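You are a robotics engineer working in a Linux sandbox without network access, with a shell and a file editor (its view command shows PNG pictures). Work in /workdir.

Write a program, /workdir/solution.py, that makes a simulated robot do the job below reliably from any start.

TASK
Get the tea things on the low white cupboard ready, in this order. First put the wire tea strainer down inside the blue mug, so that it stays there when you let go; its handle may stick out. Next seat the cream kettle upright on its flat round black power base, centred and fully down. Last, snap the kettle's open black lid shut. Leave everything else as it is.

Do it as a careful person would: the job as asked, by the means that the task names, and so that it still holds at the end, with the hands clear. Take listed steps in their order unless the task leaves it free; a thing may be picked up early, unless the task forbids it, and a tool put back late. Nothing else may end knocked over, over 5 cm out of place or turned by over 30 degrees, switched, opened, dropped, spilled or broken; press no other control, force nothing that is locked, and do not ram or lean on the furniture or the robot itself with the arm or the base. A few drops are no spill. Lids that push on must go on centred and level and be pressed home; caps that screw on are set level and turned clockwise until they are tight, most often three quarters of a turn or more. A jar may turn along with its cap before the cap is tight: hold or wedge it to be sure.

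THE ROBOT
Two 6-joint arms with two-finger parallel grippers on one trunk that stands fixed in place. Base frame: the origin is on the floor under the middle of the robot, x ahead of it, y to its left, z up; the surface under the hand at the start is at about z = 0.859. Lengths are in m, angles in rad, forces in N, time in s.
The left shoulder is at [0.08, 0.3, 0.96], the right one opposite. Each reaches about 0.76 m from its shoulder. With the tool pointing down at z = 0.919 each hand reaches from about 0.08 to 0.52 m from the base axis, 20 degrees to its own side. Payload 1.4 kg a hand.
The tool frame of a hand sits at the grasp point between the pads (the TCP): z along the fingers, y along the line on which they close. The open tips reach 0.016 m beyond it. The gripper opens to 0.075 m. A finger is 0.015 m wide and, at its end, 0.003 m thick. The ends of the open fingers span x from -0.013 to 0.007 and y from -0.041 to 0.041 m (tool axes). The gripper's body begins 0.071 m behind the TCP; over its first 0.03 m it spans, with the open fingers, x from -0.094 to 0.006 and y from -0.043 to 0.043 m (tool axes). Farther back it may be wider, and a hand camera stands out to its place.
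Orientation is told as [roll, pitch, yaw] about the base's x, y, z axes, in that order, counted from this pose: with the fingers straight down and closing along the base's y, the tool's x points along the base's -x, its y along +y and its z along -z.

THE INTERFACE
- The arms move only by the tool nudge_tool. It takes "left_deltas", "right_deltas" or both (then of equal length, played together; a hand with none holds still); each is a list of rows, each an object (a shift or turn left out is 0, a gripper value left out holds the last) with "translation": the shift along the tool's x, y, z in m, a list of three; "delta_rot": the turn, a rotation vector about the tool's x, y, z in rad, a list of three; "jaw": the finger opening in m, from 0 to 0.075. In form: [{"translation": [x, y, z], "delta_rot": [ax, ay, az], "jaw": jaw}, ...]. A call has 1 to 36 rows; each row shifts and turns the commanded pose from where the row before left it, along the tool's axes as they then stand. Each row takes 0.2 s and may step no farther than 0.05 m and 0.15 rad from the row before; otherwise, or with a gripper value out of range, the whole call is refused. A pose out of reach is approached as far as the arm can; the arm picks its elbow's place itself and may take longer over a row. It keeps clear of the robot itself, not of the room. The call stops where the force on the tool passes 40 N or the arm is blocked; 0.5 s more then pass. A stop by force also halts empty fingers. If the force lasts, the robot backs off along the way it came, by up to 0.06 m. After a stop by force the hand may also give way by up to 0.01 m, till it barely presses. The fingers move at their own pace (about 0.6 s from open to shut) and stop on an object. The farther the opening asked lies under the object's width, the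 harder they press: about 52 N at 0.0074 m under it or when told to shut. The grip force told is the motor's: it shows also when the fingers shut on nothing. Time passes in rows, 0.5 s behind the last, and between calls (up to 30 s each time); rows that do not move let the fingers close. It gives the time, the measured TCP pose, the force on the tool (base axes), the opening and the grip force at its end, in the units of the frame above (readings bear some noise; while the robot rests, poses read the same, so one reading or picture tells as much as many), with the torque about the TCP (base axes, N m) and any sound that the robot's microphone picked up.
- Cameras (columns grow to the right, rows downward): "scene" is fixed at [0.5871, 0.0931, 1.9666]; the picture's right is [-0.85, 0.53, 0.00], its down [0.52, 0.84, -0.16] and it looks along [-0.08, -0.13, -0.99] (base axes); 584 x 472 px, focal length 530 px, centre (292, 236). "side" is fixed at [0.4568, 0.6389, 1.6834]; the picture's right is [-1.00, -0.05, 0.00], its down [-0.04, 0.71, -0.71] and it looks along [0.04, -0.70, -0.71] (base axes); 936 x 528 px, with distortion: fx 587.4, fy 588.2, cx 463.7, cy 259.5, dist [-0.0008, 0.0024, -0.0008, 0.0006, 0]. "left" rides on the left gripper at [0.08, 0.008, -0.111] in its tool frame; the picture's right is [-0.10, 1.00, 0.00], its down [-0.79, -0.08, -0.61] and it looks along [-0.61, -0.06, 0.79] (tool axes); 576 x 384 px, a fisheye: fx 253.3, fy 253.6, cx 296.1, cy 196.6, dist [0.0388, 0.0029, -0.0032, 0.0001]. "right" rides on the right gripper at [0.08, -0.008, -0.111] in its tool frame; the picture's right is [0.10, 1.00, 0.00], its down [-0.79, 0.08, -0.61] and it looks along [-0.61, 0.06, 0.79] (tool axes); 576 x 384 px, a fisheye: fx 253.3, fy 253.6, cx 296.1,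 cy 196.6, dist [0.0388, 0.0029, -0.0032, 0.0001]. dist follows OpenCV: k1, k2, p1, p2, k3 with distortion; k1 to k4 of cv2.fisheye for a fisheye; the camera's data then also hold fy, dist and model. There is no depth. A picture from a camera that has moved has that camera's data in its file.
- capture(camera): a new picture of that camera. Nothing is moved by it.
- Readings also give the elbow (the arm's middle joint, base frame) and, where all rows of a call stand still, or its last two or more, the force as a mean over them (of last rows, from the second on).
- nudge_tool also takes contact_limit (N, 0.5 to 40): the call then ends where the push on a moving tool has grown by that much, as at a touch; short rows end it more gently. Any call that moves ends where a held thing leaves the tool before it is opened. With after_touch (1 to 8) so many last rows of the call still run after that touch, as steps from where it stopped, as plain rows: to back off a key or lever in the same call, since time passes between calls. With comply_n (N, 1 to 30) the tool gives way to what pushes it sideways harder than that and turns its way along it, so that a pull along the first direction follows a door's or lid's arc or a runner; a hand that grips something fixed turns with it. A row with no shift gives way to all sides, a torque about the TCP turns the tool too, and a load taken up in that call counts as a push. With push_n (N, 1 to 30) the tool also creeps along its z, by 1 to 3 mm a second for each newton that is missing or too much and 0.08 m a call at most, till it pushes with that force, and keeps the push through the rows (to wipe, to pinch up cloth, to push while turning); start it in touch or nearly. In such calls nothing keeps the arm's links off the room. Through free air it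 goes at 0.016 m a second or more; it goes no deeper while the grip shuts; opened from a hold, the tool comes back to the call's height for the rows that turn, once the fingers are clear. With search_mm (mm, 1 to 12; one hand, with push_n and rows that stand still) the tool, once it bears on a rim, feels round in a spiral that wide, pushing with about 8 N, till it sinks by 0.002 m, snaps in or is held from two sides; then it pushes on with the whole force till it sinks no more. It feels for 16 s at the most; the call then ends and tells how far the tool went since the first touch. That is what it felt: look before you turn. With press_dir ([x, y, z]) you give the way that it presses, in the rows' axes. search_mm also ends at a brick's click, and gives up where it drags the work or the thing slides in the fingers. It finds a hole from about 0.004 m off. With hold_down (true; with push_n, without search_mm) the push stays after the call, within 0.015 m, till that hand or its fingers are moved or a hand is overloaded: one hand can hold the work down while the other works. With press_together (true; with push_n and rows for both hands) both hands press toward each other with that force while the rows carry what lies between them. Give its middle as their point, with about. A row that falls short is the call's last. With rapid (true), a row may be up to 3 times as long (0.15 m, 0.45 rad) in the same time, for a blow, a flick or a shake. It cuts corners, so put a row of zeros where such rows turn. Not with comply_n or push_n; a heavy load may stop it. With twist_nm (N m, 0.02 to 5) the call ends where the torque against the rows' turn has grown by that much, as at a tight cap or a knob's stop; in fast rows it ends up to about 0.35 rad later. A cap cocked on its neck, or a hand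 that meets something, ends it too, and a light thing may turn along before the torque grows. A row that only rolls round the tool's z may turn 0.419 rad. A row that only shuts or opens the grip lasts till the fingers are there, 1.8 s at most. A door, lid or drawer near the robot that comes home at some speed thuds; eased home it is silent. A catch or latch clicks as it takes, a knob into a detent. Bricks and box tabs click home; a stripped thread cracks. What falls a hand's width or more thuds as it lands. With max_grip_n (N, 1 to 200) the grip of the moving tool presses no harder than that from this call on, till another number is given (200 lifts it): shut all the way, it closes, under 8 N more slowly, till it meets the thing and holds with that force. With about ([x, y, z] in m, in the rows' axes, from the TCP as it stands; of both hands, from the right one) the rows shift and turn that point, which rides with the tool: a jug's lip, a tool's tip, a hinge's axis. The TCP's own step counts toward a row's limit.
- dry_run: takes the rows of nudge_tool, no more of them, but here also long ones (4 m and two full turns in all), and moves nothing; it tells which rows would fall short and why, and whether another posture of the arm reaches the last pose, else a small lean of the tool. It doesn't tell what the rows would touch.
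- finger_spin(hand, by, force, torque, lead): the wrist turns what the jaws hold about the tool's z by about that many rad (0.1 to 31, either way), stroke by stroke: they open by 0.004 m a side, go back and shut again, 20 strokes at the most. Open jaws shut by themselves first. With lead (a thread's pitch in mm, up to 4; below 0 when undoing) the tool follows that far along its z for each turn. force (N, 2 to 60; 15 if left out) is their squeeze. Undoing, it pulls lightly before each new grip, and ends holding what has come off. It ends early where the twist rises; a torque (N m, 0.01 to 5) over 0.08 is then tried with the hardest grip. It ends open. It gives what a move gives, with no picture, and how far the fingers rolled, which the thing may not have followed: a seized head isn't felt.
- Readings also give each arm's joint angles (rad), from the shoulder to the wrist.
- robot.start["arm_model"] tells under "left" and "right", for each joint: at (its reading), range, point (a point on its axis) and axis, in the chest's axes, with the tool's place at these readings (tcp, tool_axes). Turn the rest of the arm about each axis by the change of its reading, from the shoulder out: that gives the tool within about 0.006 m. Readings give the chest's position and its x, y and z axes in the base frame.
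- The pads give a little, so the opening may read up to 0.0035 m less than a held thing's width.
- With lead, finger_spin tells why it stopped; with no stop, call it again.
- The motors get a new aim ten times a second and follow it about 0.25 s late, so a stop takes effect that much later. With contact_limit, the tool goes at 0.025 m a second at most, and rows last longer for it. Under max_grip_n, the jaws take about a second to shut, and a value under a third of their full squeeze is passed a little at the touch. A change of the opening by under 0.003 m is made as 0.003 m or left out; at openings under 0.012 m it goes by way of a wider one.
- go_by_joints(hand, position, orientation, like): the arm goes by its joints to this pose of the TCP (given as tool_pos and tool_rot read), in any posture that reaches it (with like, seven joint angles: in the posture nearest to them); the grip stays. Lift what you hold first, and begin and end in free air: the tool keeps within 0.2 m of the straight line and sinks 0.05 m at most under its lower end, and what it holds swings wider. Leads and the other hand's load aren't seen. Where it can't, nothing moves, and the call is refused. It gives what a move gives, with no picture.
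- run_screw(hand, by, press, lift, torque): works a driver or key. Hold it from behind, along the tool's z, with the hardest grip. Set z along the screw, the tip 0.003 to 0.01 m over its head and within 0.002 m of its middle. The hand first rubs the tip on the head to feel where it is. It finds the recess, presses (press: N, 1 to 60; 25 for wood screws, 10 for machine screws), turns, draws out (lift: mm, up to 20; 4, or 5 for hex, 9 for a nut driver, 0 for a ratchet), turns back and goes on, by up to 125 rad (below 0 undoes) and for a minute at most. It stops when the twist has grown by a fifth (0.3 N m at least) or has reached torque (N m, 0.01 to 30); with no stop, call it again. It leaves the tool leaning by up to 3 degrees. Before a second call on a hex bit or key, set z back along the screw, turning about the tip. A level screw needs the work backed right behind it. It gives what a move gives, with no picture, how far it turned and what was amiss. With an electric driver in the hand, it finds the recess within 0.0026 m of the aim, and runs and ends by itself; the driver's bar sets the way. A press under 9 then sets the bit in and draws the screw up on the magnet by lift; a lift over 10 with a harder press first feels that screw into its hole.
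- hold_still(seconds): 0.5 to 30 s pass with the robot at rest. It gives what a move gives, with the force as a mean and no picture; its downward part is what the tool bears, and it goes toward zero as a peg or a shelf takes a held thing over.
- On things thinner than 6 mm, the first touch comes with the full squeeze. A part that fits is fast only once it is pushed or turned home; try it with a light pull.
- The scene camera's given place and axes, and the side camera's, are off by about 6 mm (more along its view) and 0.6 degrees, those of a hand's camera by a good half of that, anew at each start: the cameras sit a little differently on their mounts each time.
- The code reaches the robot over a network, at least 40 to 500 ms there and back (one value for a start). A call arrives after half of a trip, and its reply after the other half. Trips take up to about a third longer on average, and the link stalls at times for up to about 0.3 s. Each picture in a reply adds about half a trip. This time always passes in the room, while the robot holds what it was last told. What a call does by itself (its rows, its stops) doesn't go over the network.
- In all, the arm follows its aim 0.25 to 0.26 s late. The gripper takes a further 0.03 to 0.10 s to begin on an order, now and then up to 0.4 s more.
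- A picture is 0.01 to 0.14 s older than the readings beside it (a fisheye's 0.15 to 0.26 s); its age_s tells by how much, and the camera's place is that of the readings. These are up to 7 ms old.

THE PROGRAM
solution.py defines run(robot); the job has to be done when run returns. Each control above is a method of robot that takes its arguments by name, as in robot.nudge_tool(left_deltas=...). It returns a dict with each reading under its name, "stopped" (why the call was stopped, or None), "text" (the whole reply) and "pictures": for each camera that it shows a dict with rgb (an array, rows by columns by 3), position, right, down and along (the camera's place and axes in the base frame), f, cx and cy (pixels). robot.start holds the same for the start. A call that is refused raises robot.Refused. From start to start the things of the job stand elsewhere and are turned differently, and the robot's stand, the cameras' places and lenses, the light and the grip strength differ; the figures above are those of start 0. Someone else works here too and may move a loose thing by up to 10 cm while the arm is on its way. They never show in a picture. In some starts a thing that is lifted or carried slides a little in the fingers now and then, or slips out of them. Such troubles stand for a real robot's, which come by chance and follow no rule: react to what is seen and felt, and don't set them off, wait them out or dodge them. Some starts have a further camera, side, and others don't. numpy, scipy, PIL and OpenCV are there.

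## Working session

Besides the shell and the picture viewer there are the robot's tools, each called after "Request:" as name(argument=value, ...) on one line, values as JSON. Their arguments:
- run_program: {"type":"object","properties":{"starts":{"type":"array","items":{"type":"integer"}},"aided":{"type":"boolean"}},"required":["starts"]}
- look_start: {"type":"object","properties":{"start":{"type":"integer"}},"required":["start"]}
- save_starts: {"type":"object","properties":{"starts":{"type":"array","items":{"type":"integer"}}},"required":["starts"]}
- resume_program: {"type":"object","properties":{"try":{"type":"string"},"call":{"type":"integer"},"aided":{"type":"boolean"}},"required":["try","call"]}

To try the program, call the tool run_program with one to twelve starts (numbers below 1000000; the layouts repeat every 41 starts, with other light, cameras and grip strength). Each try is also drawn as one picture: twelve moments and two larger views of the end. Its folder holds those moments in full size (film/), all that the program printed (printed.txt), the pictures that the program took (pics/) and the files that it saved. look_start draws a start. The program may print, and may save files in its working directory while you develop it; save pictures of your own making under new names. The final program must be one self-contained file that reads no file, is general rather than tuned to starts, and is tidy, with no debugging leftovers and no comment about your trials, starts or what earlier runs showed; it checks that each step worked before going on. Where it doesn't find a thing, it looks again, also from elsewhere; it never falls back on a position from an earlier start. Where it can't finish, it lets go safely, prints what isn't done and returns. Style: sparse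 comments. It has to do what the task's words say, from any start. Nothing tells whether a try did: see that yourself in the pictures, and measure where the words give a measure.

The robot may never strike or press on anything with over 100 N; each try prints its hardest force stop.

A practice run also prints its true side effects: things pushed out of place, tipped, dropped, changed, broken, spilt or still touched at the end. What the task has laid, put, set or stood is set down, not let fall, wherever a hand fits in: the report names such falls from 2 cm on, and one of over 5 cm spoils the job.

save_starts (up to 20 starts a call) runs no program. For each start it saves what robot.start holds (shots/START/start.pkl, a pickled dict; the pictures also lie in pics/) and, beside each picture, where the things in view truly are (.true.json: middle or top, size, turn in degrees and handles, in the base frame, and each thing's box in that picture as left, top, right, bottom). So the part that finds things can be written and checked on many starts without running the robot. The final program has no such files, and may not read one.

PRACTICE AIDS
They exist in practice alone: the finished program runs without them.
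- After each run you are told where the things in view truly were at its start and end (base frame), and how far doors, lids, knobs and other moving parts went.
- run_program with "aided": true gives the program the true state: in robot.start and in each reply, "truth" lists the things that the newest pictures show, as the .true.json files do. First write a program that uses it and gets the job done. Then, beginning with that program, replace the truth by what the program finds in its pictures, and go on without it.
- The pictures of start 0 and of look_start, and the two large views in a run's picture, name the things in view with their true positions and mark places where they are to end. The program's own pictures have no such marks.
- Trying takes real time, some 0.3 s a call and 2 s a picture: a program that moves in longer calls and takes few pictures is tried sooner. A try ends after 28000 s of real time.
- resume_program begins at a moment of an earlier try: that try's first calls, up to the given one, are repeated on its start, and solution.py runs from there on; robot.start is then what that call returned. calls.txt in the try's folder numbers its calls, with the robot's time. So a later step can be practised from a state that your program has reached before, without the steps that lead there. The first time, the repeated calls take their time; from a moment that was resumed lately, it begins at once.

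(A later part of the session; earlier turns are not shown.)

```bash
cd /workdir && cat src/d_picture.py src/e_sight.py
```

```text
# ---------------------------------------------------------------- pictures


class Picture:
    TURNS = 16

    def __init__(self, data):
        self.data = data
        self.fisheye = data.get("model") == "fisheye"
        axes = np.stack([data["right"], data["down"], data["along"]], 1)
        self.pose = pose(data["position"], Rotation.from_matrix(axes).as_matrix())
        rgb = data["rgb"].astype(np.float32)
        self.height, self.width = rgb.shape[:2]
        grey, soft = cv2.GaussianBlur(rgb.mean(2), (0, 0), 0.7), cv2.GaussianBlur(rgb, (0, 0), 0.9)
        self.grey = grey + 12
        self.light = np.log(self.grey)
        self.blue = (soft[..., 2] - soft[..., 0]) / (soft.mean(2) + 12)
        self.free = np.zeros(grey.shape, np.uint8)
        self.free[4:-4, 4:-4] = 1
        if self.fisheye:
            rows, columns = np.indices(grey.shape)
            self.free[np.hypot(columns - data["cx"], rows - data["cy"]) > 1.1 * data["f"]] = 0
        lit = (grey > np.percentile(grey, 45)) & (self.free > 0)
        grain = [1.48 * np.median(np.abs(a[:, 2:] - a[:, :-2])[lit[:, 1:-1]]) for a in (self.light, self.blue)]
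        self.scales = (max(0.2, 8 * grain[0]), max(0.12, 8 * grain[1]), max(0.035, 4 * grain[1]), max(0.05, 5 * grain[0]),
                       max(0.07, 5 * grain[0]))
        self.bright = np.percentile(self.light[self.free > 0], 85)
        self.maps = {}

    def pixels(self, points):
        d = self.data
        x, y, z = np.moveaxis(points, -1, 0)
        if self.fisheye:
            r = np.hypot(x, y) + 1e-9
            a = np.minimum(np.arctan2(r, z), 1.6)
            k = d["dist"]
            m = a * (1 + a**2 * (k[0] + a**2 * (k[1] + a**2 * (k[2] + a**2 * k[3])))) / r
        else:
            m = 1 / np.maximum(z, 1e-3)
        return np.stack([d["cx"] - 0.5 + d["f"] * x * m, d["cy"] - 0.5 + d.get("fy", d["f"]) * y * m], -1)

    def cell(self, uv):
        return (np.clip(np.rint(uv[..., 1]), 0, self.height - 1).astype(int),
                np.clip(np.rint(uv[..., 0]), 0, self.width - 1).astype(int))

    def cover(self, points, margin):
        """Leave out of account what lies behind the hull of these points."""
        mask = np.zeros_like(self.free)
        points = np.vstack([(points + p) / 2 for p in points])
        cv2.fillConvexPoly(mask, cv2.convexHull(self.pixels(points).astype(np.int32)), 1)
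        self.free &= 1 - cv2.dilate(mask, np.ones((2 * margin + 1,) * 2, np.uint8))

    def cover_balls(self, centres, radii):
        for centre, radius in zip(centres, radii):
            if centre[2] > 2 * radius:
                size = self.data["f"] * radius / (np.linalg.norm(centre) if self.fisheye else centre[2])
                cv2.circle(self.free, tuple(int(v) for v in self.pixels(centre)), int(size + 2), 0, -1)

    def dark_share(self, points):
        cells = self.cell(self.pixels(points))
        return np.mean(self.light[cells] < self.bright - 0.55)

    def mesh_share(self, points):
        """How far the picture at these points is speckled in all directions, as wire mesh is."""
        if "mesh" not in self.maps:
            fine = np.clip((self.grey - cv2.GaussianBlur(self.grey, (0, 0), 1.5)) / np.exp(self.bright), -0.04, 0.04)
            speckle = np.sqrt(np.maximum(cv2.cornerMinEigenVal(fine, 3, 3), 0))
            speckle = cv2.medianBlur(np.minimum(4000 * speckle, 255).astype(np.uint8), 9)
            plain = np.median(speckle[(self.light > self.bright - 0.3) & (self.free > 0)])
            self.maps["mesh"] = np.clip((speckle - plain - 8.0) / 20, 0, 1)
        return self.maps["mesh"][self.cell(self.pixels(points))].mean(-1)

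    def project(self, T, table):
        """Pixels of an outline and its outward normals there."""
        points, axes = place(T, table[:, :3]), np.swapaxes(T[..., :3, :3], -1, -2)
        uv = self.pixels(points)
        normal = unit(self.pixels(points + 1e-3 * table[:, 3:6] @ axes) - uv)[..., ::-1] * [-1, 1]
        out = self.pixels(points + 1e-3 * table[:, 6:9] @ axes) - uv
        return uv, normal * np.where((normal * out).sum(-1) < 0, -1, 1)[..., None]

    def strength(self, kind, sample):
        """Edge strength, 1 for a clear edge; sample(layer, k) reads a layer k pixels outward."""
        if kind == WIRE:
            a, b = sample(self.light, 1.8), sample(self.light, -1.8)
            value = np.abs(a + b - 2 * sample(self.light, 0)) - np.abs(a - b)
        elif kind in (DARK, STEP):
            value = 2 * (sample(self.grey, 1) - sample(self.grey, -1)) / (sample(self.grey, 2.5) + sample(self.grey, -2.5))
            value = value if kind == DARK else np.abs(value)
        else:
            value = (sample(self.blue, 1) - sample(self.blue, -1)) * (-1 if kind == BLUE else 1)
        return value / self.scales[kind]

    def edge_map(self, kind, spread):
        """For each direction, the strongest edge within about spread pixels."""
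        if (kind, spread) not in self.maps:
            if spread:
                disc = cv2.getStructuringElement(cv2.MORPH_ELLIPSE, (2 * spread + 1,) * 2)
                stack = [cv2.GaussianBlur(cv2.dilate(m, disc), (0, 0), 0.6 * spread) for m in self.edge_map(kind, 0)]
            else:
                stack = []
                for dx, dy, _ in heading(np.arange(self.TURNS) * 2 * np.pi / self.TURNS):
                    def sample(layer, k, along=0.0):
                        M = np.float32([[1, 0, along * dy - k * dx], [0, 1, -along * dx - k * dy]])
                        return cv2.warpAffine(layer, M, (self.width, self.height), borderMode=cv2.BORDER_REPLICATE)
                    value = self.strength(kind, sample)
                    value = np.minimum(sample(value, 0, 1.5), sample(value, 0, -1.5))
                    stack.append((np.clip(1.25 * value - 0.25, 0, 1) * 255 * self.free).astype(np.uint8))
            self.maps[kind, spread] = np.array(stack)
        return self.maps[kind, spread]

    def support(self, T, table, spread, unseen=0.25):
        """Mean edge strength along the outline for each of many poses in the camera's frame."""
        totals = []
        for batch in np.array_split(T, max(1, len(T) * len(table) // 200000)):
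            uv, normal = self.project(batch, table)
            way = np.rint(np.arctan2(normal[..., 1], normal[..., 0]) * self.TURNS / (2 * np.pi)).astype(int) % self.TURNS
            rows, columns = self.cell(uv)
            value = np.zeros(way.shape)
            for kind in np.unique(table[:, 9]).astype(int):
                m = table[:, 9] == kind
                value[:, m] = self.edge_map(kind, spread)[way[:, m], rows[:, m], columns[:, m]] / 255
            totals.append(np.where(self.free[rows, columns], value, unseen).mean(1))
        return np.concatenate(totals)

    def nearest_edges(self, uv, normal, kinds, reach):
        """Offset along each normal to the best edge within about reach pixels, and its clearness."""
        steps = np.arange(-reach - 1, reach + 1.01, 0.5)
        value = np.zeros((len(uv), len(steps)))
        for kind in np.unique(kinds).astype(int):
            m = kinds == kind

            def sample(layer, k):
                at = uv[m, None] + normal[m, None] * (steps + k)[:, None]
                return cv2.remap(layer, at.astype(np.float32), None, cv2.INTER_LINEAR, borderMode=cv2.BORDER_REPLICATE)
            value[m] = self.strength(kind, sample)
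        peak = (value[:, 1:-1] >= value[:, 2:]) & (value[:, 1:-1] > value[:, :-2])
        merit = peak * np.sqrt(np.maximum(value[:, 1:-1], 0)) * np.exp(-0.5 * (steps[1:-1] / reach) ** 2)
        i, n = merit.argmax(1) + 1, np.arange(len(uv))
        left, top, right = value[n, i - 1], value[n, i], value[n, i + 1]
        offset = steps[i] + 0.25 * np.clip((right - left) / np.maximum(2 * top - left - right, 1e-6), -1, 1)
        return offset, np.clip(1.5 * top - 0.45, 0, 1) * (merit.max(1) > 0)


# ---------------------------------------------------------------- where everything is

THINGS = ("kettle", "mug", "base", "strainer", "blender")
BLOCKS = ("scene", "left joints", "right joints", "left mount", "right mount", "wobble") + THINGS
BLOCK = {name: slice(6 * i, 6 * i + 6) for i, name in enumerate(BLOCKS)}
DOUBT = {"scene": [0.005, 0.005, 0.009, 0.008, 0.008, 0.008],
         "joints": [0.012, 0.03, 0.04, 0.045, 0.03, 0.05],
         "mount": [0.003, 0.003, 0.005, 0.005, 0.005, 0.005],
         "wobble": [0.0012, 0.0012, 0.0012, 0.004, 0.004, 0.004],
         "kettle": [0.008, 0.008, 0.0004, 0.002, 0.002, 0.08],
         "mug": [0.008, 0.008, 0.0004, 0.002, 0.002, 0.2],
         "base": [0.008, 0.008, 0.003, 0.025, 0.025, 0.001],
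         "strainer": [0.008, 0.008, 0.002, 0.04, 0.02, 0.08],
         "blender": [0.012, 0.012, 0.0004, 0.002, 0.002, 0.004]}
LYING = pose([0, 0, 0.033], turn(-0.235 * Y_AXIS))
LIES = [LYING, pose([0, 0, 0.003], turn(np.pi * X_AXIS))]
LIES += [pose([0, 0, 0.0335], turn(-0.185 * Y_AXIS) @ turn(roll * X_AXIS)) for roll in (1.3, -1.3)]
BOWL = circle(0.017, -0.017, 8)[0]
ALL_ROUND = np.arange(-np.pi, np.pi, 0.05)
SEARCH_X, SEARCH_Y = (0.28, 0.86), (-0.56, 0.46)


def small_pose(v):
    return pose(v[..., :3], turn(v[..., 3:]))


def pose_change(A, B):
    D = np.linalg.inv(A) @ B
    return np.concatenate([D[..., :3, 3], turn_of(D[..., :3, :3])], -1)


def yaw_of(T):
    return np.arctan2(T[1, 0], T[0, 0])


def tilt_of(T):
    return np.arccos(np.clip(T[2, 2], -1, 1))


def strainer_in_mug(M, yaw, tilt, side):
    """Poses of the strainer, bowl down, just over the mug's floor; the handle leans along yaw."""
    c, s, side = np.cos(tilt)[..., None], np.sin(tilt)[..., None], np.asarray(side)[..., None]
    x, z = -UP * c - heading(yaw) * s, (UP * s - heading(yaw) * c) * side
    position = M[:3, 3] + UP * (MUG_FLOOR + 0.002 + 0.046 * c) - 0.002 * side * heading(yaw)
    return pose(position, np.stack([x, np.cross(z, x), z], -1))


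def strainer_on_rim(M, yaw, tilt):
    """Poses of a strainer that has caught on the mug's rim."""
    c, s = np.cos(tilt)[..., None], np.sin(tilt)[..., None]
    x, z = -UP * c - heading(yaw) * s, UP * s - heading(yaw) * c
    rim = M[:3, 3] + UP * (MUG_HEIGHT + 0.002) + 0.036 * heading(yaw)
    return pose(rim + x * np.maximum(0.072 / s - 0.047, 0.034), np.stack([x, np.cross(z, x), z], -1))


def kettle_at_rest(flat, base):
    """How a kettle rests at these places: on the cupboard, on the base, or leaning off its rim."""
    away = (flat - base)[..., :3, 3] * [1, 1, 0]
    d = np.linalg.norm(away, axis=-1, keepdims=True)
    lean = np.arcsin(0.023 / np.maximum(d - 0.0115, 0.05)) * (d > 0.085) * (d < 0.166)
    height = np.where(d > 0.085, 0.078 * np.sin(lean), np.where(d < 0.007, SEAT, 0.021))
    return pose(flat[..., :3, 3] + UP * height, turn(np.cross(UP, unit(away)) * lean) @ flat[..., :3, :3])


class Sight:
    """One Kalman filter over the cameras' mounts, the joints' offsets and the poses of the things."""

    def __init__(self):
        self.rng = np.random.default_rng(0)
        self.value = {name: np.zeros(6) if "joints" in name else np.eye(4) for name in BLOCKS if name not in THINGS}
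        self.cov = np.diag(np.concatenate([DOUBT[name.split()[-1]] for name in BLOCKS]) ** 2)
        self.holder = {}
        self.joints, self.jaw = {}, {}
        self.lid = LID_OPEN

    def read(self, reply):
        for hand in SIDE:
            self.joints[hand] = inverse(hand, read_pose(reply, hand))[0]
            self.jaw[hand] = reply[hand + "_gripper_width"]

    def posture(self, hand):
        return self.joints[hand] + self.value[hand + " joints"]

    def tool(self, hand):
        return forward(hand, self.posture(hand))[0]

    def where(self, name):
        return self.tool(self.holder[name]) @ self.value[name] if name in self.holder else self.value[name]

    def loosen(self, name, doubt, pivot=(0, 0, 0)):
        link = np.eye(6)
        link[:3, 3:] = np.cross(pivot, np.eye(3)).T
        self.cov[BLOCK[name], BLOCK[name]] += link @ np.diag(np.square(doubt)) @ link.T

    def put(self, name, T, doubt=None, holder=None):
        self.value[name] = T
        self.holder.pop(name, None)
        if holder:
            self.holder[name] = holder
        self.cov[BLOCK[name]], self.cov[:, BLOCK[name]] = 0, 0
        self.loosen(name, DOUBT[name] if doubt is None else doubt)

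    def hand_over(self, name, holder, doubt):
        """From now on the thing rides with that hand, or with none."""
        T = self.where(name)
        self.put(name, np.linalg.inv(self.tool(holder)) @ T if holder else T, doubt, holder)

    def forget(self, name):
        self.value.pop(name, None)
        self.holder.pop(name, None)

    def state(self):
        return dict(self.value), self.cov.copy()

    def restore(self, state):
        self.value, self.cov = dict(state[0]), state[1].copy()

    def frames(self, camera, picture, x):
        """Poses of the camera, the tools and the things for changes x of the state."""
        def block(name):
            return self.value[name] @ small_pose(x[..., BLOCK[name]])

        poses = {h: forward(h, self.posture(h) + x[..., BLOCK[h + " joints"]])[0] for h in SIDE}
        if camera in SIDE:
            poses[camera] = poses[camera] @ block("wobble")
            poses["camera"] = poses[camera] @ picture.pose @ block(camera + " mount")
        else:
            poses["camera"] = picture.pose @ block("scene")
        for name in THINGS:
            if name in self.value:
                poses[name] = poses[self.holder[name]] @ block(name) if name in self.holder else block(name)
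        return poses

    def now(self, camera, picture):
        return self.frames(camera, picture, np.zeros(len(self.cov)))

    def prepare(self, camera, picture):
        """Ties a hand's picture to its tool and masks the robot."""
        if camera in SIDE:
            picture.pose = np.linalg.inv(forward(camera, self.joints[camera])[0]) @ picture.pose
        poses = self.now(camera, picture)
        seen_from = np.linalg.inv(poses["camera"])
        for hand in SIDE:
            if hand == camera:
                for hull in gripper_hulls(self.jaw[hand]):
                    picture.cover(place(seen_from @ poses[hand], hull), 4)
            else:
                centres, radii = robot_balls(hand, self.posture(hand), self.jaw[hand])
                picture.cover_balls(place(seen_from, centres), radii + 0.002)

    def unhidden(self, picture, poses, points, name):
        """Which points on a thing the camera sees."""
        eye = poses["camera"][:3, 3]
        keep = picture.free[picture.cell(picture.pixels(place(np.linalg.inv(poses["camera"]), points)))] > 0
        far = np.linalg.norm(eye - points, axis=1, keepdims=True)
        rays = points[:, None] + ((eye - points) / far)[:, None] * np.minimum(np.arange(0.012, 0.42, 0.011), far)[..., None]
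        for part in ("kettle", "kettle handle", "kettle lid", "mug", "blender") + ("strainer",) * ("strainer" in self.holder):
            owner = part.split()[0]
            if owner not in poses or (part == "kettle lid" and self.lid < 1) or (owner == name != "kettle"):
                continue
            gap = from_part(part, (rays - poses[owner][:3, 3]) @ poses[owner][:3, :3]).min(1)
            keep &= gap > (-0.007 if owner == name else 0.001)
        return keep

    def in_view(self, picture, poses, name):
        """The part of a thing's outline that nothing hides, and what share of it that is."""
        T = poses[name]
        on_base = "base" in poses and np.linalg.norm((T - poses["base"])[:2, 3]) < 0.012
        table = outline(name, spot(np.linalg.inv(T), poses["camera"][:3, 3]), self.lid, on_base)
        keep = self.unhidden(picture, poses, place(T, table[:, :3]), name)
        return table[keep], keep.mean()

    def agreement(self, picture, poses, name):
        """Share of the visible outline that lies on edges, and the share that is visible."""
        table, share = self.in_view(picture, poses, name)
        if len(table) < 8:
            return 0.0, 0.0
        uv, normal = picture.project(np.linalg.inv(poses["camera"]) @ poses[name], table)
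        offset, clear = picture.nearest_edges(uv, normal, table[:, 9], 2)
        return float(np.mean(clear * (np.abs(offset) < (1.8 if picture.fisheye else 1.2)))), share

    def rough_fit(self, camera, picture, names):
        """The change of state that brings the outlines near to the edges, by sampling."""
        poses = self.now(camera, picture)
        tables = {name: self.in_view(picture, poses, name)[0] for name in names}
        tables = {name: table[::1 + len(table) // 70] for name, table in tables.items() if len(table) >= 8}
        values, vectors = np.linalg.eigh(self.cov)
        root = vectors * np.sqrt(np.maximum(values, 0))
        best = np.zeros((1, len(root)))
        for width, spread, count in ((1.2, 6, 1500), (0.5, 4, 900), (0.25, 2, 700), (0.12, 1, 500)) if tables else ():
            draws = best[self.rng.integers(len(best), size=count)] + width * self.rng.normal(size=(count, len(root))) @ root.T
            draws = np.vstack([best, draws, np.zeros(len(root))])
            poses = self.frames(camera, picture, draws)
            seen_from = np.linalg.inv(poses["camera"])
            merit = sum(len(t) * picture.support(seen_from @ poses[name], t, spread) for name, t in tables.items())
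            best = draws[np.argsort(-merit)[:8]]
        return best[0]

    def fit(self, camera, picture, names, x):
        """Iterated Kalman update from the change x; gives the new change and covariance."""
        n = len(x)
        prior = np.linalg.inv(self.cov + 1e-12 * np.eye(n))
        information = prior
        for reach in (5, 4, 3, 3, 2, 2) if picture.fisheye else (3, 3, 2, 2, 1.5):
            probes = self.frames(camera, picture, x + 1e-5 * np.vstack([np.zeros(n), np.eye(n)]))
            poses = {name: T[0] for name, T in probes.items()}
            information, pull = prior.copy(), -prior @ x
            for name in names:
                table = self.in_view(picture, poses, name)[0]
                if len(table) < 8:
                    continue
                seen = np.linalg.inv(probes["camera"]) @ probes[name]
                link = pose_change(seen[0], seen[1:]).T / 1e-5
                uv, normal = picture.project(seen[0], table)
                offset, clear = picture.nearest_edges(uv, normal, table[:, 9], reach)
                weight = clear / (1 + (2.5 * offset / reach) ** 2)
                nudged = picture.pixels(place(seen[0] @ small_pose(1e-5 * np.eye(6)), table[:, :3]))
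                J = ((nudged - uv) * normal).sum(-1).T / 1e-5
                H = J.T @ (J * weight[:, None])
                # The shapes are known to about half a millimetre, however many points agree.
                trust = np.linalg.inv(np.eye(6) + H @ np.diag(np.square([4e-4] * 3 + [3e-3] * 3)))
                information += link.T @ trust @ H @ link
                pull += link.T @ trust @ J.T @ (weight * offset)
            x = x + np.linalg.solve(information, pull)
        cov = np.linalg.inv(information)
        return x, (cov + cov.T) / 2

    def best_fit(self, camera, picture, names):
        """Merit, change of state, covariance and verdict of the better of two fits."""
        fits = []
        for start in (np.zeros(len(self.cov)), self.rough_fit(camera, picture, names)):
            x, cov = self.fit(camera, picture, names, start)
            poses = self.frames(camera, picture, x)
            verdict = {name: self.agreement(picture, poses, name) for name in names}
            surprise = x @ np.linalg.solve(self.cov + 1e-12 * np.eye(len(x)), x)
            fits.append((sum(good * share for good, share in verdict.values()) - 0.002 * surprise, x, cov, verdict))
        return max(fits, key=lambda f: f[0])

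    def update(self, camera, picture, names, lid_may_drop=False):
        """Takes in a picture; tells for each thing how well it agrees and how much of it is in view."""
        names = [name for name in names if name in self.value]
        best = self.best_fit(camera, picture, names)
        if lid_may_drop and "kettle" in names and best[3]["kettle"][0] < 0.72:
            lid, self.lid = self.lid, LID_AJAR if self.lid > 0.5 else LID_OPEN
            flipped = self.best_fit(camera, picture, names)
            if flipped[3]["kettle"][0] > max(best[3]["kettle"][0] + 0.1, 0.55):
                best = flipped
            else:
                self.lid = lid
        _, x, self.cov, verdict = best
        self.apply(x)
        return verdict

    def apply(self, x):
        for name in self.value:
            change = x[BLOCK[name]]
            self.value[name] = self.value[name] + change if "joints" in name else self.value[name] @ small_pose(change)
        self.put("wobble", np.eye(4))

    def ground_base(self):
        """Takes in that the base lies flat on the cupboard or, if it clearly leans, touches it with its edge."""
        T = self.value["base"] @ small_pose(1e-5 * np.eye(7, 6))
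        if tilt_of(T[-1]) < 0.025:
            errors = np.stack([T[:, 2, 3] - TABLE, 0.15 * T[:, 0, 2], 0.15 * T[:, 1, 2]])
        else:
            errors = (T[:, 2, 3] - TABLE - 0.089 * np.hypot(T[:, 0, 2], T[:, 1, 2]))[None]
        H = np.zeros((len(errors), len(self.cov)))
        H[:, BLOCK["base"]] = (errors[:, :6] - errors[:, 6:]) / 1e-5
        gain = self.cov @ H.T @ np.linalg.inv(H @ self.cov @ H.T + 3e-4**2 * np.eye(len(H)))
        self.apply(-gain @ errors[:, 6])
        self.cov -= gain @ H @ self.cov

    def lid_is_up(self, camera, picture):
        poses = self.now(camera, picture)
        K = np.linalg.inv(poses["camera"]) @ poses["kettle"]
        return picture.support(K[None], lid_outline(np.linalg.inv(K)[:3, 3], LID_OPEN), 1, 0.5)[0] > 0.5

    def bowl_merit(self, picture, poses, S):
        """The strainer's bowl has to show as mesh, all the more edge-on, and to lie on a free spot of the cupboard."""
        mesh = picture.mesh_share(place(np.linalg.inv(poses["camera"]) @ S, BOWL))
        free = S[..., 0, 3] > poses["blender"][0, 3] + CUPBOARD_FRONT + 0.01 if "blender" in poses else True
        for name in {"kettle", "mug", "blender"}.intersection(poses):
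            free &= from_part(name, spot(np.linalg.inv(poses[name]) @ S, BOWL.mean(0))) > 0.005
        return free * np.where(np.abs(S[..., 2, 2]) > 0.7, 0.4 + 0.7 * mesh, mesh)

    def merit(self, picture, poses, name, T):
        table, share = self.in_view(picture, {**poses, name: T}, name)
        if len(table) < 8:
            return 0.25
        seen = np.linalg.inv(poses["camera"]) @ T
        good = (self.agreement(picture, {**poses, name: T}, name)[0] + picture.support(seen[None], table, 2)[0]) / 2
        if name == "base" or (name == "blender" and not picture.fisheye):
            good *= 0.4 + 0.6 * picture.dark_share(place(seen, circle(0.05, SEAT if name == "base" else 0.356)[0]))
        if name == "strainer":
            good *= self.bowl_merit(picture, poses, T)
        return good * share + 0.25 * (1 - share)

    def polish(self, picture, poses, name, lie, flat, spin):
        """Shifts and turns a thing on the cupboard until its outline lies best."""
        seen_from = np.linalg.inv(poses["camera"])
        for width, spread in ((1.0, 2), (0.4, 1), (0.15, 1)):
            table = self.in_view(picture, {**poses, name: lie(flat)}, name)[0]
            if len(table) < 8:
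                break
            d = self.rng.normal(size=(200, 3)) * width * [0.005, 0.005, spin]
            draws = pose(flat[:3, 3] + d * [1, 1, 0], turn(d[:, 2:] * UP) @ flat[:3, :3])
            flat = draws[picture.support(seen_from @ lie(draws), table, spread).argmax()]
        return lie(flat)

    def find_mug_handle(self, picture, poses, T):
        eye, seen_from = poses["camera"][:3, 3], np.linalg.inv(poses["camera"])
        draws = T @ pose(np.zeros(3), turn(ALL_ROUND[:, None] * UP))
        merits = []
        for draw in draws:
            table = mug_handle_outline(spot(np.linalg.inv(draw), eye))
            merits.append(len(table) and len(table) * (picture.support((seen_from @ draw)[None], table, 1, 0.35)[0] - 0.35))
        return draws[np.argmax(merits)]

    def search(self, camera, picture, name, lie):
        """Merit and pose of the best place for a thing; lie turns places on the cupboard into its poses."""
        poses = self.now(camera, picture)
        seen_from, eye = np.linalg.inv(poses["camera"]), poses["camera"][:3, 3]
        turns = [0.0] if name in ("base", "blender") else np.arange(-np.pi, np.pi, np.pi / (6 if name == "mug" else 18))
        step, cell = 0.008, 0.2 if len(turns) > 1 else 0.064
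        found = []
        for x0 in np.arange(*SEARCH_X, cell):
            for y0 in np.arange(*SEARCH_Y, cell):
                grid = np.mgrid[x0:min(x0 + cell, SEARCH_X[1]):step, y0:min(y0 + cell, SEARCH_Y[1]):step, 0:1].reshape(3, -1).T
                for yaw in turns:
                    flats = shifted(standing(0, 0, yaw), grid)
                    table = outline(name, spot(np.linalg.inv(lie(standing(*grid.mean(0)[:2], yaw))), eye), self.lid)
                    if name == "blender":
                        table = table[table[:, 9] == DARK]
                    merit = picture.support(seen_from @ lie(flats), table[::1 + len(table) // 45], 3)
                    if name == "strainer":
                        merit *= self.bowl_merit(picture, poses, lie(flats))
                    found.append((merit.max(), flats[merit.argmax()]))
        found.sort(key=lambda f: -f[0])
        best, tried = (0.0, None), []
        for _, flat in found:
            if any(np.abs(pose_change(flat, other) / ([0.03] * 3 + [0.5] * 3)).max() < 1 for other in tried):
                continue
            tried.append(flat)
            T = self.polish(picture, poses, name, lie, flat, 0.09 * (len(turns) > 1))
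            best = max(best, (self.merit(picture, poses, name, T), T), key=lambda b: b[0])
            if len(tried) >= 10:
                break
        if name == "mug" and best[1] is not None:
            T = self.find_mug_handle(picture, poses, best[1])
            best = self.merit(picture, poses, name, T), T
        return best

    def search_kettle(self, camera, picture):
        """As search, for a kettle that may stand on its base and whose lid may have dropped."""
        found = []
        for self.lid in (LID_OPEN, LID_AJAR):
            found.append((*self.search(camera, picture, "kettle", lambda T: kettle_at_rest(T, self.value["base"])), self.lid))
        merit, T, self.lid = max(found, key=lambda f: f[0])
        return merit, T

    def match_handle(self, picture, draws):
        """Merit and pose of the draw that fits the strainer's handle best in the view from above."""
        handle = np.vstack(strainer_outline(UP)[1:])
        merits = picture.support(np.linalg.inv(self.now("scene", picture)["camera"]) @ draws, handle[handle[:, 0] < -0.06], 1)
        return merits.max(), draws[merits.argmax()]

    def search_on_rim(self, picture):
        return self.match_handle(picture, strainer_on_rim(self.value["mug"], *combinations(ALL_ROUND, np.arange(1.2, 1.7, 0.06))))

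    def search_in_mug(self, picture):
        return self.match_handle(picture, strainer_in_mug(self.value["mug"], *combinations(ALL_ROUND, np.arange(0.42, 0.63, 0.04), 1)))

    def search_strainer(self, camera, picture):
        """As search, for a strainer that may lie any way up or may have caught on the mug's rim."""
        if camera == "scene" and self.mesh_in_mug(picture):
            return self.search_on_rim(picture)
        return max((self.search(camera, picture, "strainer", lambda T: T @ lie) for lie in LIES), key=lambda f: f[0])

    def choose_way_up(self, camera, picture, eye):
        """From eye, far above, the strainer looks the same either way up; a near view tells which it is."""
        S, fits = self.value["strainer"], []
        for lie in LIES[:2]:
            x, y, _ = S[:3, 3] + (eye - S[:3, 3]) * (TABLE + lie[2, 3] - S[2, 3]) / (eye[2] - S[2, 3])
            self.put("strainer", standing(x, y, yaw_of(S)) @ lie)
            fits.append((self.best_fit(camera, picture, THINGS)[0], self.value["strainer"]))
        self.put("strainer", max(fits, key=lambda f: f[0])[1])

    def mesh_in_mug(self, picture):
        """Whether the mesh's speckle fills the mug's mouth in the view from above; None if that is hidden."""
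        poses = self.now("scene", picture)
        mouth = place(poses["mug"], np.vstack([circle(r, 0.09, int(3000 * r))[0] for r in np.arange(0.004, 0.029, 0.003)]))
        mouth = mouth[self.unhidden(picture, poses, mouth, "mug")]
        return None if len(mouth) < 150 else bool(picture.mesh_share(place(np.linalg.inv(poses["camera"]), mouth)) > 0.55)
```

```bash
cd /workdir && cat src/f_body.py src/g_look.py
```

```text
# ---------------------------------------------------------------- moving

STIFFNESS = np.array([80.0, 80.0, 80.0, 10.0, 10.0, 10.0])
SLACK = np.array([0.0025, 0.007, 0.006, 0.005, 0.005, 0.005])
SLACK_PER_NEWTON = np.array([0.0001, 0.0011, 0.0005, 0.0007, 0.0, 0.0])
OPEN = 0.075
HOME = {hand: pose([0.3, 0.42 * side, 1.12], tool_axes(0.3 * side, 0.9)) for hand, side in SIDE.items()}


class Trouble(Exception):
    pass


class Lost(Trouble):
    """Something isn't as expected, and a new look may put that right."""


def other(hand):
    return "left" if hand == "right" else "right"


def sag(hand, q, point):
    """How far each joint gives for a newton that hangs at a point of the tool."""
    heights = spot(forward(hand, q[..., None, :] + 1e-4 * np.eye(7, 6))[0], point)[..., 2]
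    return (heights[..., :6] - heights[..., 6:]) / 1e-4 / STIFFNESS


class Arms:
    """Moves the arms to true poses, allowing for the offsets, the sag and the friction of the joints."""

    def __init__(self, robot):
        self.robot, self.sight, self.room = robot, Sight(), Room()
        self.rng = np.random.default_rng(1)
        self.aim = {hand: read_pose(robot.start, hand) for hand in SIDE}
        self.way = {hand: np.zeros(6) for hand in SIDE}
        self.load = dict.fromkeys(SIDE)
        self.clicks = 0
        self.take(robot.start)

    def take(self, reply):
        self.reply = reply
        self.clicks += "heard: click" in reply.get("text", "")
        self.sight.read(reply)

    def tool(self, hand):
        return self.sight.tool(hand)

    def lag(self, hand):
        return inverse(hand, self.aim[hand])[0] - self.sight.joints[hand]

    def command(self, hand, q):
        """Sets the joints' aim outright. Unlike rows, this allows the wide lag of a loaded arm."""
        T = forward(hand, np.clip(q, Q_LOW + 0.005, Q_HIGH - 0.005))[0]
        angles = Rotation.from_matrix(T[:3, :3] @ FINGERS_DOWN).as_euler("xyz")
        self.take(self.robot.go_by_joints(hand=hand, position=T[:3, 3].tolist(), orientation=angles.tolist(),
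                                          like=list(self.reply[hand + "_joint angles"])))
        self.aim[hand], self.way[hand] = T, np.zeros(6)
        return self.reply["stopped"]

    def follow(self, hand, postures, jaw=None, step=0.03, angle=0.1, **options):
        """Goes through the postures; tells why it stopped early, if it did."""
        sight = self.sight
        before = q = sight.joints[hand]
        way = self.way[hand]
        lag = np.clip(self.lag(hand) - SLACK * way, -0.03, 0.03)
        aims = []
        for wanted in postures - sight.value[hand + " joints"]:
            way = np.where(np.abs(wanted - q) > 7e-4, np.sign(wanted - q), way)
            aims.append(np.clip(wanted + lag + SLACK * way, Q_LOW, Q_HIGH))
            q = wanted
        poses, path = forward(hand, np.array(aims))[0], [self.aim[hand]]
        for i, T in enumerate(poses):
            if i + 1 == len(poses) or len(between(path[-1], poses[i + 1], step, angle)) > 1:
                path += list(between(path[-1], T, step, angle))
        rows = rows_along(path[0], path[1:])
        if jaw is not None:
            rows[0]["jaw"] = jaw
        for i in range(0, len(rows), 36):
            self.take(self.robot.nudge_tool(**{hand + "_deltas": rows[i:i + 36]}, **options))
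            stopped = self.reply["stopped"] or ("out of reach" in self.reply["text"] and "out of reach")
            if stopped:
                self.command(hand, sight.joints[hand])
                return stopped
        stuck = (np.abs(sight.joints[hand] - before) < 4e-4) & (np.abs(q - before) > 7e-4)
        self.aim[hand], self.way[hand] = path[-1], np.where(stuck, 0.4 * way, way)
        return None

    def slide(self, hand, *poses, step=0.015, angle=0.06, **options):
        poses = [self.tool(hand), *poses]
        postures, margin = inverse(hand, np.concatenate([between(A, B, 0.01, 0.05) for A, B in zip(poses, poses[1:])]))
        if margin.min() < -0.1:
            raise Lost(f"the {hand} hand can't go straight to {poses[-1][:3, 3].round(3)}")
        return self.follow(hand, postures, step=step, angle=angle, **options)

    def settle(self, hand, T, within=0.001, point=(0, 0, 0), tries=4):
        """Goes until a point that rides with the tool is where the pose T puts it; tells how far it is off."""
        for attempt in range(tries + 1):
            now = self.tool(hand)
            miss = np.linalg.norm(spot(now, point) - spot(T, point))
            there = miss < within and np.linalg.norm(pose_change(now, T)[3:]) < 0.01 + 4 * within
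            if there or attempt == tries or self.slide(hand, T):
                return miss

    def grip(self, hand, jaw, **options):
        self.take(self.robot.nudge_tool(**{hand + "_deltas": [{"jaw": jaw}]}, **options))
        return self.sight.jaw[hand]

    def furnish(self, hand):
        """Brings the room up to date for moves of this hand."""
        sight, room = self.sight, self.room
        room.things = {name: sight.where(name) for name in THINGS if name in sight.value and sight.holder.get(name) != hand}
        if "blender" in room.things:
            room.front, room.wall = room.things["blender"][0, 3] + np.array([CUPBOARD_FRONT, CUPBOARD_BACK])
        room.bars = []
        return room

    def ease(self, hand, poses, jaw, room_wanted=0.02, **contacts):
        """For many tool poses: 1 with room to spare round the arm and in its joints, 0 with none."""
        q, margin = inverse(hand, poses)
        offset = self.sight.value[hand + " joints"]
        margin = np.minimum(margin + 0.05, np.minimum(q - offset - Q_LOW, Q_HIGH - q + offset).min(-1))
        result = np.minimum(np.minimum(margin / 0.2, (q[..., 2] - offset[2] - Q_LOW[2]) / 0.4), 1)
        reached = result > 0
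        gap = self.room.clearance(hand, q[reached], jaw, **contacts)
        result[reached] = np.minimum(result[reached], gap / room_wanted)
        return result

    def travel(self, hand, T, jaw=None, want=0.03, step=0.04, angle=0.13):
        room, width = self.furnish(hand), max(self.sight.jaw[hand], jaw or 0)
        tool, (shoulder, elbow, knuckle, wrist, _) = forward(other(hand), self.sight.posture(other(hand)))
        room.bars = [(shoulder, elbow, 0.05), (elbow, knuckle, 0.05), (wrist, tool[:3, 3], 0.1)]
        goal, margin = inverse(hand, T)
        for room_wanted in (want, 0.5 * want) if margin > -0.05 else ():
            path = find_way(lambda q: room.clearance(hand, q, width, self.load[hand]),
                            self.sight.posture(hand), goal, self.rng, room_wanted)
            if path is not None:
                stopped = self.follow(hand, path, jaw, step, angle)
                if stopped:
                    raise Lost(f"the {hand} hand was stopped: {stopped}")
                return
        raise Lost(f"no free way for the {hand} hand")

    def go_home(self, hand):
        if np.linalg.norm(pose_change(self.tool(hand), HOME[hand])[:3]) > 0.04:
            self.travel(hand, HOME[hand])
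# ---------------------------------------------------------------- looking

AGREES = {"kettle": 0.42, "mug": 0.28, "base": 0.5, "strainer": 0.5, "blender": 0.45}
FOUND = {"kettle": 0.42, "mug": 0.38, "base": 0.42, "strainer": 0.55, "blender": 0.33}
LOOKOUTS = (("right", pose([0.33, -0.2, 1.1], tool_axes(0.0, 1.1))), ("left", pose([0.33, 0.22, 1.1], tool_axes(-0.3, 1.1))))


class Watcher(Arms):
    def __init__(self, robot):
        super().__init__(robot)
        self.verdict, self.last = {}, {}
        self.doubted, self.handled, self.watched = set(THINGS), set(), set(THINGS)
        self.fitted = dict.fromkeys(SIDE, np.zeros(6))

    def picture(self, camera):
        sight = self.sight
        if camera in SIDE:
            self.take(self.robot.hold_still(seconds=0.5))
            # The joints' offsets change with the posture.
            change = np.abs(sight.joints[camera] - self.fitted[camera]).max()
            sight.loosen(camera + " joints", min(change, 1.0) * np.array([0.004, 0.01, 0.012, 0.015, 0.012, 0.012]))
            self.fitted[camera] = sight.joints[camera]
        picture = Picture(self.robot.capture(camera=camera)["pictures"][camera])
        sight.prepare(camera, picture)
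        self.last[camera] = picture
        return picture

    def take_in(self, camera, picture):
        """Fits what is known to a picture. What isn't where it was is marked as doubted."""
        sight = self.sight
        for name in THINGS:
            if name not in sight.holder:
                sight.loosen(name, [0.0005, 0.0005, 0, 0, 0, 0.003])
        before, names, widened = sight.state(), [name for name in THINGS if name in self.watched - self.doubted], set()
        while True:
            self.verdict = sight.update(camera, picture, names, "kettle" in self.handled)
            odd = set()
            for name, (good, share) in self.verdict.items():
                least = 0.72 if name == "kettle" and sight.holder.get(name) == camera else AGREES[name]
                if good < (least + 0.1 * (name not in widened)) * np.interp(share, [0.08, 0.3], [0, 1]):
                    odd.add(name)
            if not odd:
                return
            names = [name for name in names if name not in odd & widened]
            self.doubted |= {name for name in odd & widened if sight.holder.get(name, camera) == camera}
            widened |= odd
            sight.restore(before)
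            for name in widened.intersection(names):
                sight.loosen(name, [0.008, 0.008, 0.008, 0.05, 0.2, 0.05] if name in sight.holder else DOUBT[name])

    def look(self, camera, *needed):
        self.take_in(camera, self.picture(camera))
        for name in needed:
            if name in self.doubted:
                raise Lost(f"the {name} isn't where it was")

    def vantage(self, hand, near, *names):
        """A free pose close to near from which the hand's camera sees these things well."""
        sight, picture = self.sight, self.last[hand]
        self.furnish(hand)
        poses, best = sight.now(hand, picture), (-9.0, near)
        for width in (1.0, 0.5, 0.25):
            d = self.rng.normal(size=(400, 6)) * self.rng.uniform(0.3, 1.3, (400, 1)) * width
            draws = pose(best[1][:3, 3] + 0.08 * d[:, :3], best[1][:3, :3] @ turn(0.45 * d[:, 3:]))
            for T in draws[self.ease(hand, draws, sight.jaw[hand], 0.03, load=self.load[hand]) > 0.8][:60]:
                move = T @ np.linalg.inv(poses[hand])
                there = {name: move @ P if name == "camera" or sight.holder.get(name) == hand else P for name, P in poses.items()}
                merit = min(2 * min(sight.in_view(picture, there, name)[1], 0.85)
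                            - np.linalg.norm((there["camera"] - there[name])[:3, 3]) for name in names)
                merit -= 0.25 * np.linalg.norm(inverse(hand, T)[0] - inverse(hand, near)[0])
                best = max(best, (merit, T), key=lambda b: b[0])
        return best[1]

    def seek(self, camera):
        """Searches a new picture for all that is doubted."""
        sight, picture = self.sight, self.picture(camera)
        self.take_in(camera, picture)
        for name in ("kettle", "blender", "base", "mug", "strainer"):
            if name not in self.doubted & self.watched or name in sight.holder:
                continue
            doubt = np.array(DOUBT[name])
            if name in self.handled:
                merit, T = (sight.search_kettle if name == "kettle" else sight.search_strainer)(camera, picture)
                doubt = np.maximum(doubt, [0, 0, 0.003, 0.04 if name == "kettle" else 0.1, 0.04, 0])
            else:
                merit, T = sight.search(camera, picture, name, lambda T: T @ LYING if name == "strainer" else T)
            if merit > FOUND[name] + 0.1 * (name == "strainer" and camera in SIDE):
                sight.put(name, T, doubt)
                self.doubted.discard(name)
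        self.take_in(camera, picture)

    def find(self, *needed):
        """Makes sure of these things: from above, then with the arms out of the way, then from nearer by."""
        for attempt in range(3 + len(LOOKOUTS)):
            if not self.doubted.intersection(needed):
                return
            camera = "scene"
            if attempt == 1:
                for hand in SIDE:
                    if self.load[hand] is None:
                        self.go_home(hand)
            elif 2 <= attempt < 2 + len(LOOKOUTS):
                camera, lookout = LOOKOUTS[attempt - 2]
                if self.load[camera] is not None:
                    continue
                self.travel(camera, lookout)
            self.seek(camera)
            if camera in SIDE:
                self.go_home(camera)
        if self.doubted.intersection(needed):
            raise Lost(f"can't find the {' or the '.join(self.doubted.intersection(needed))}")
```

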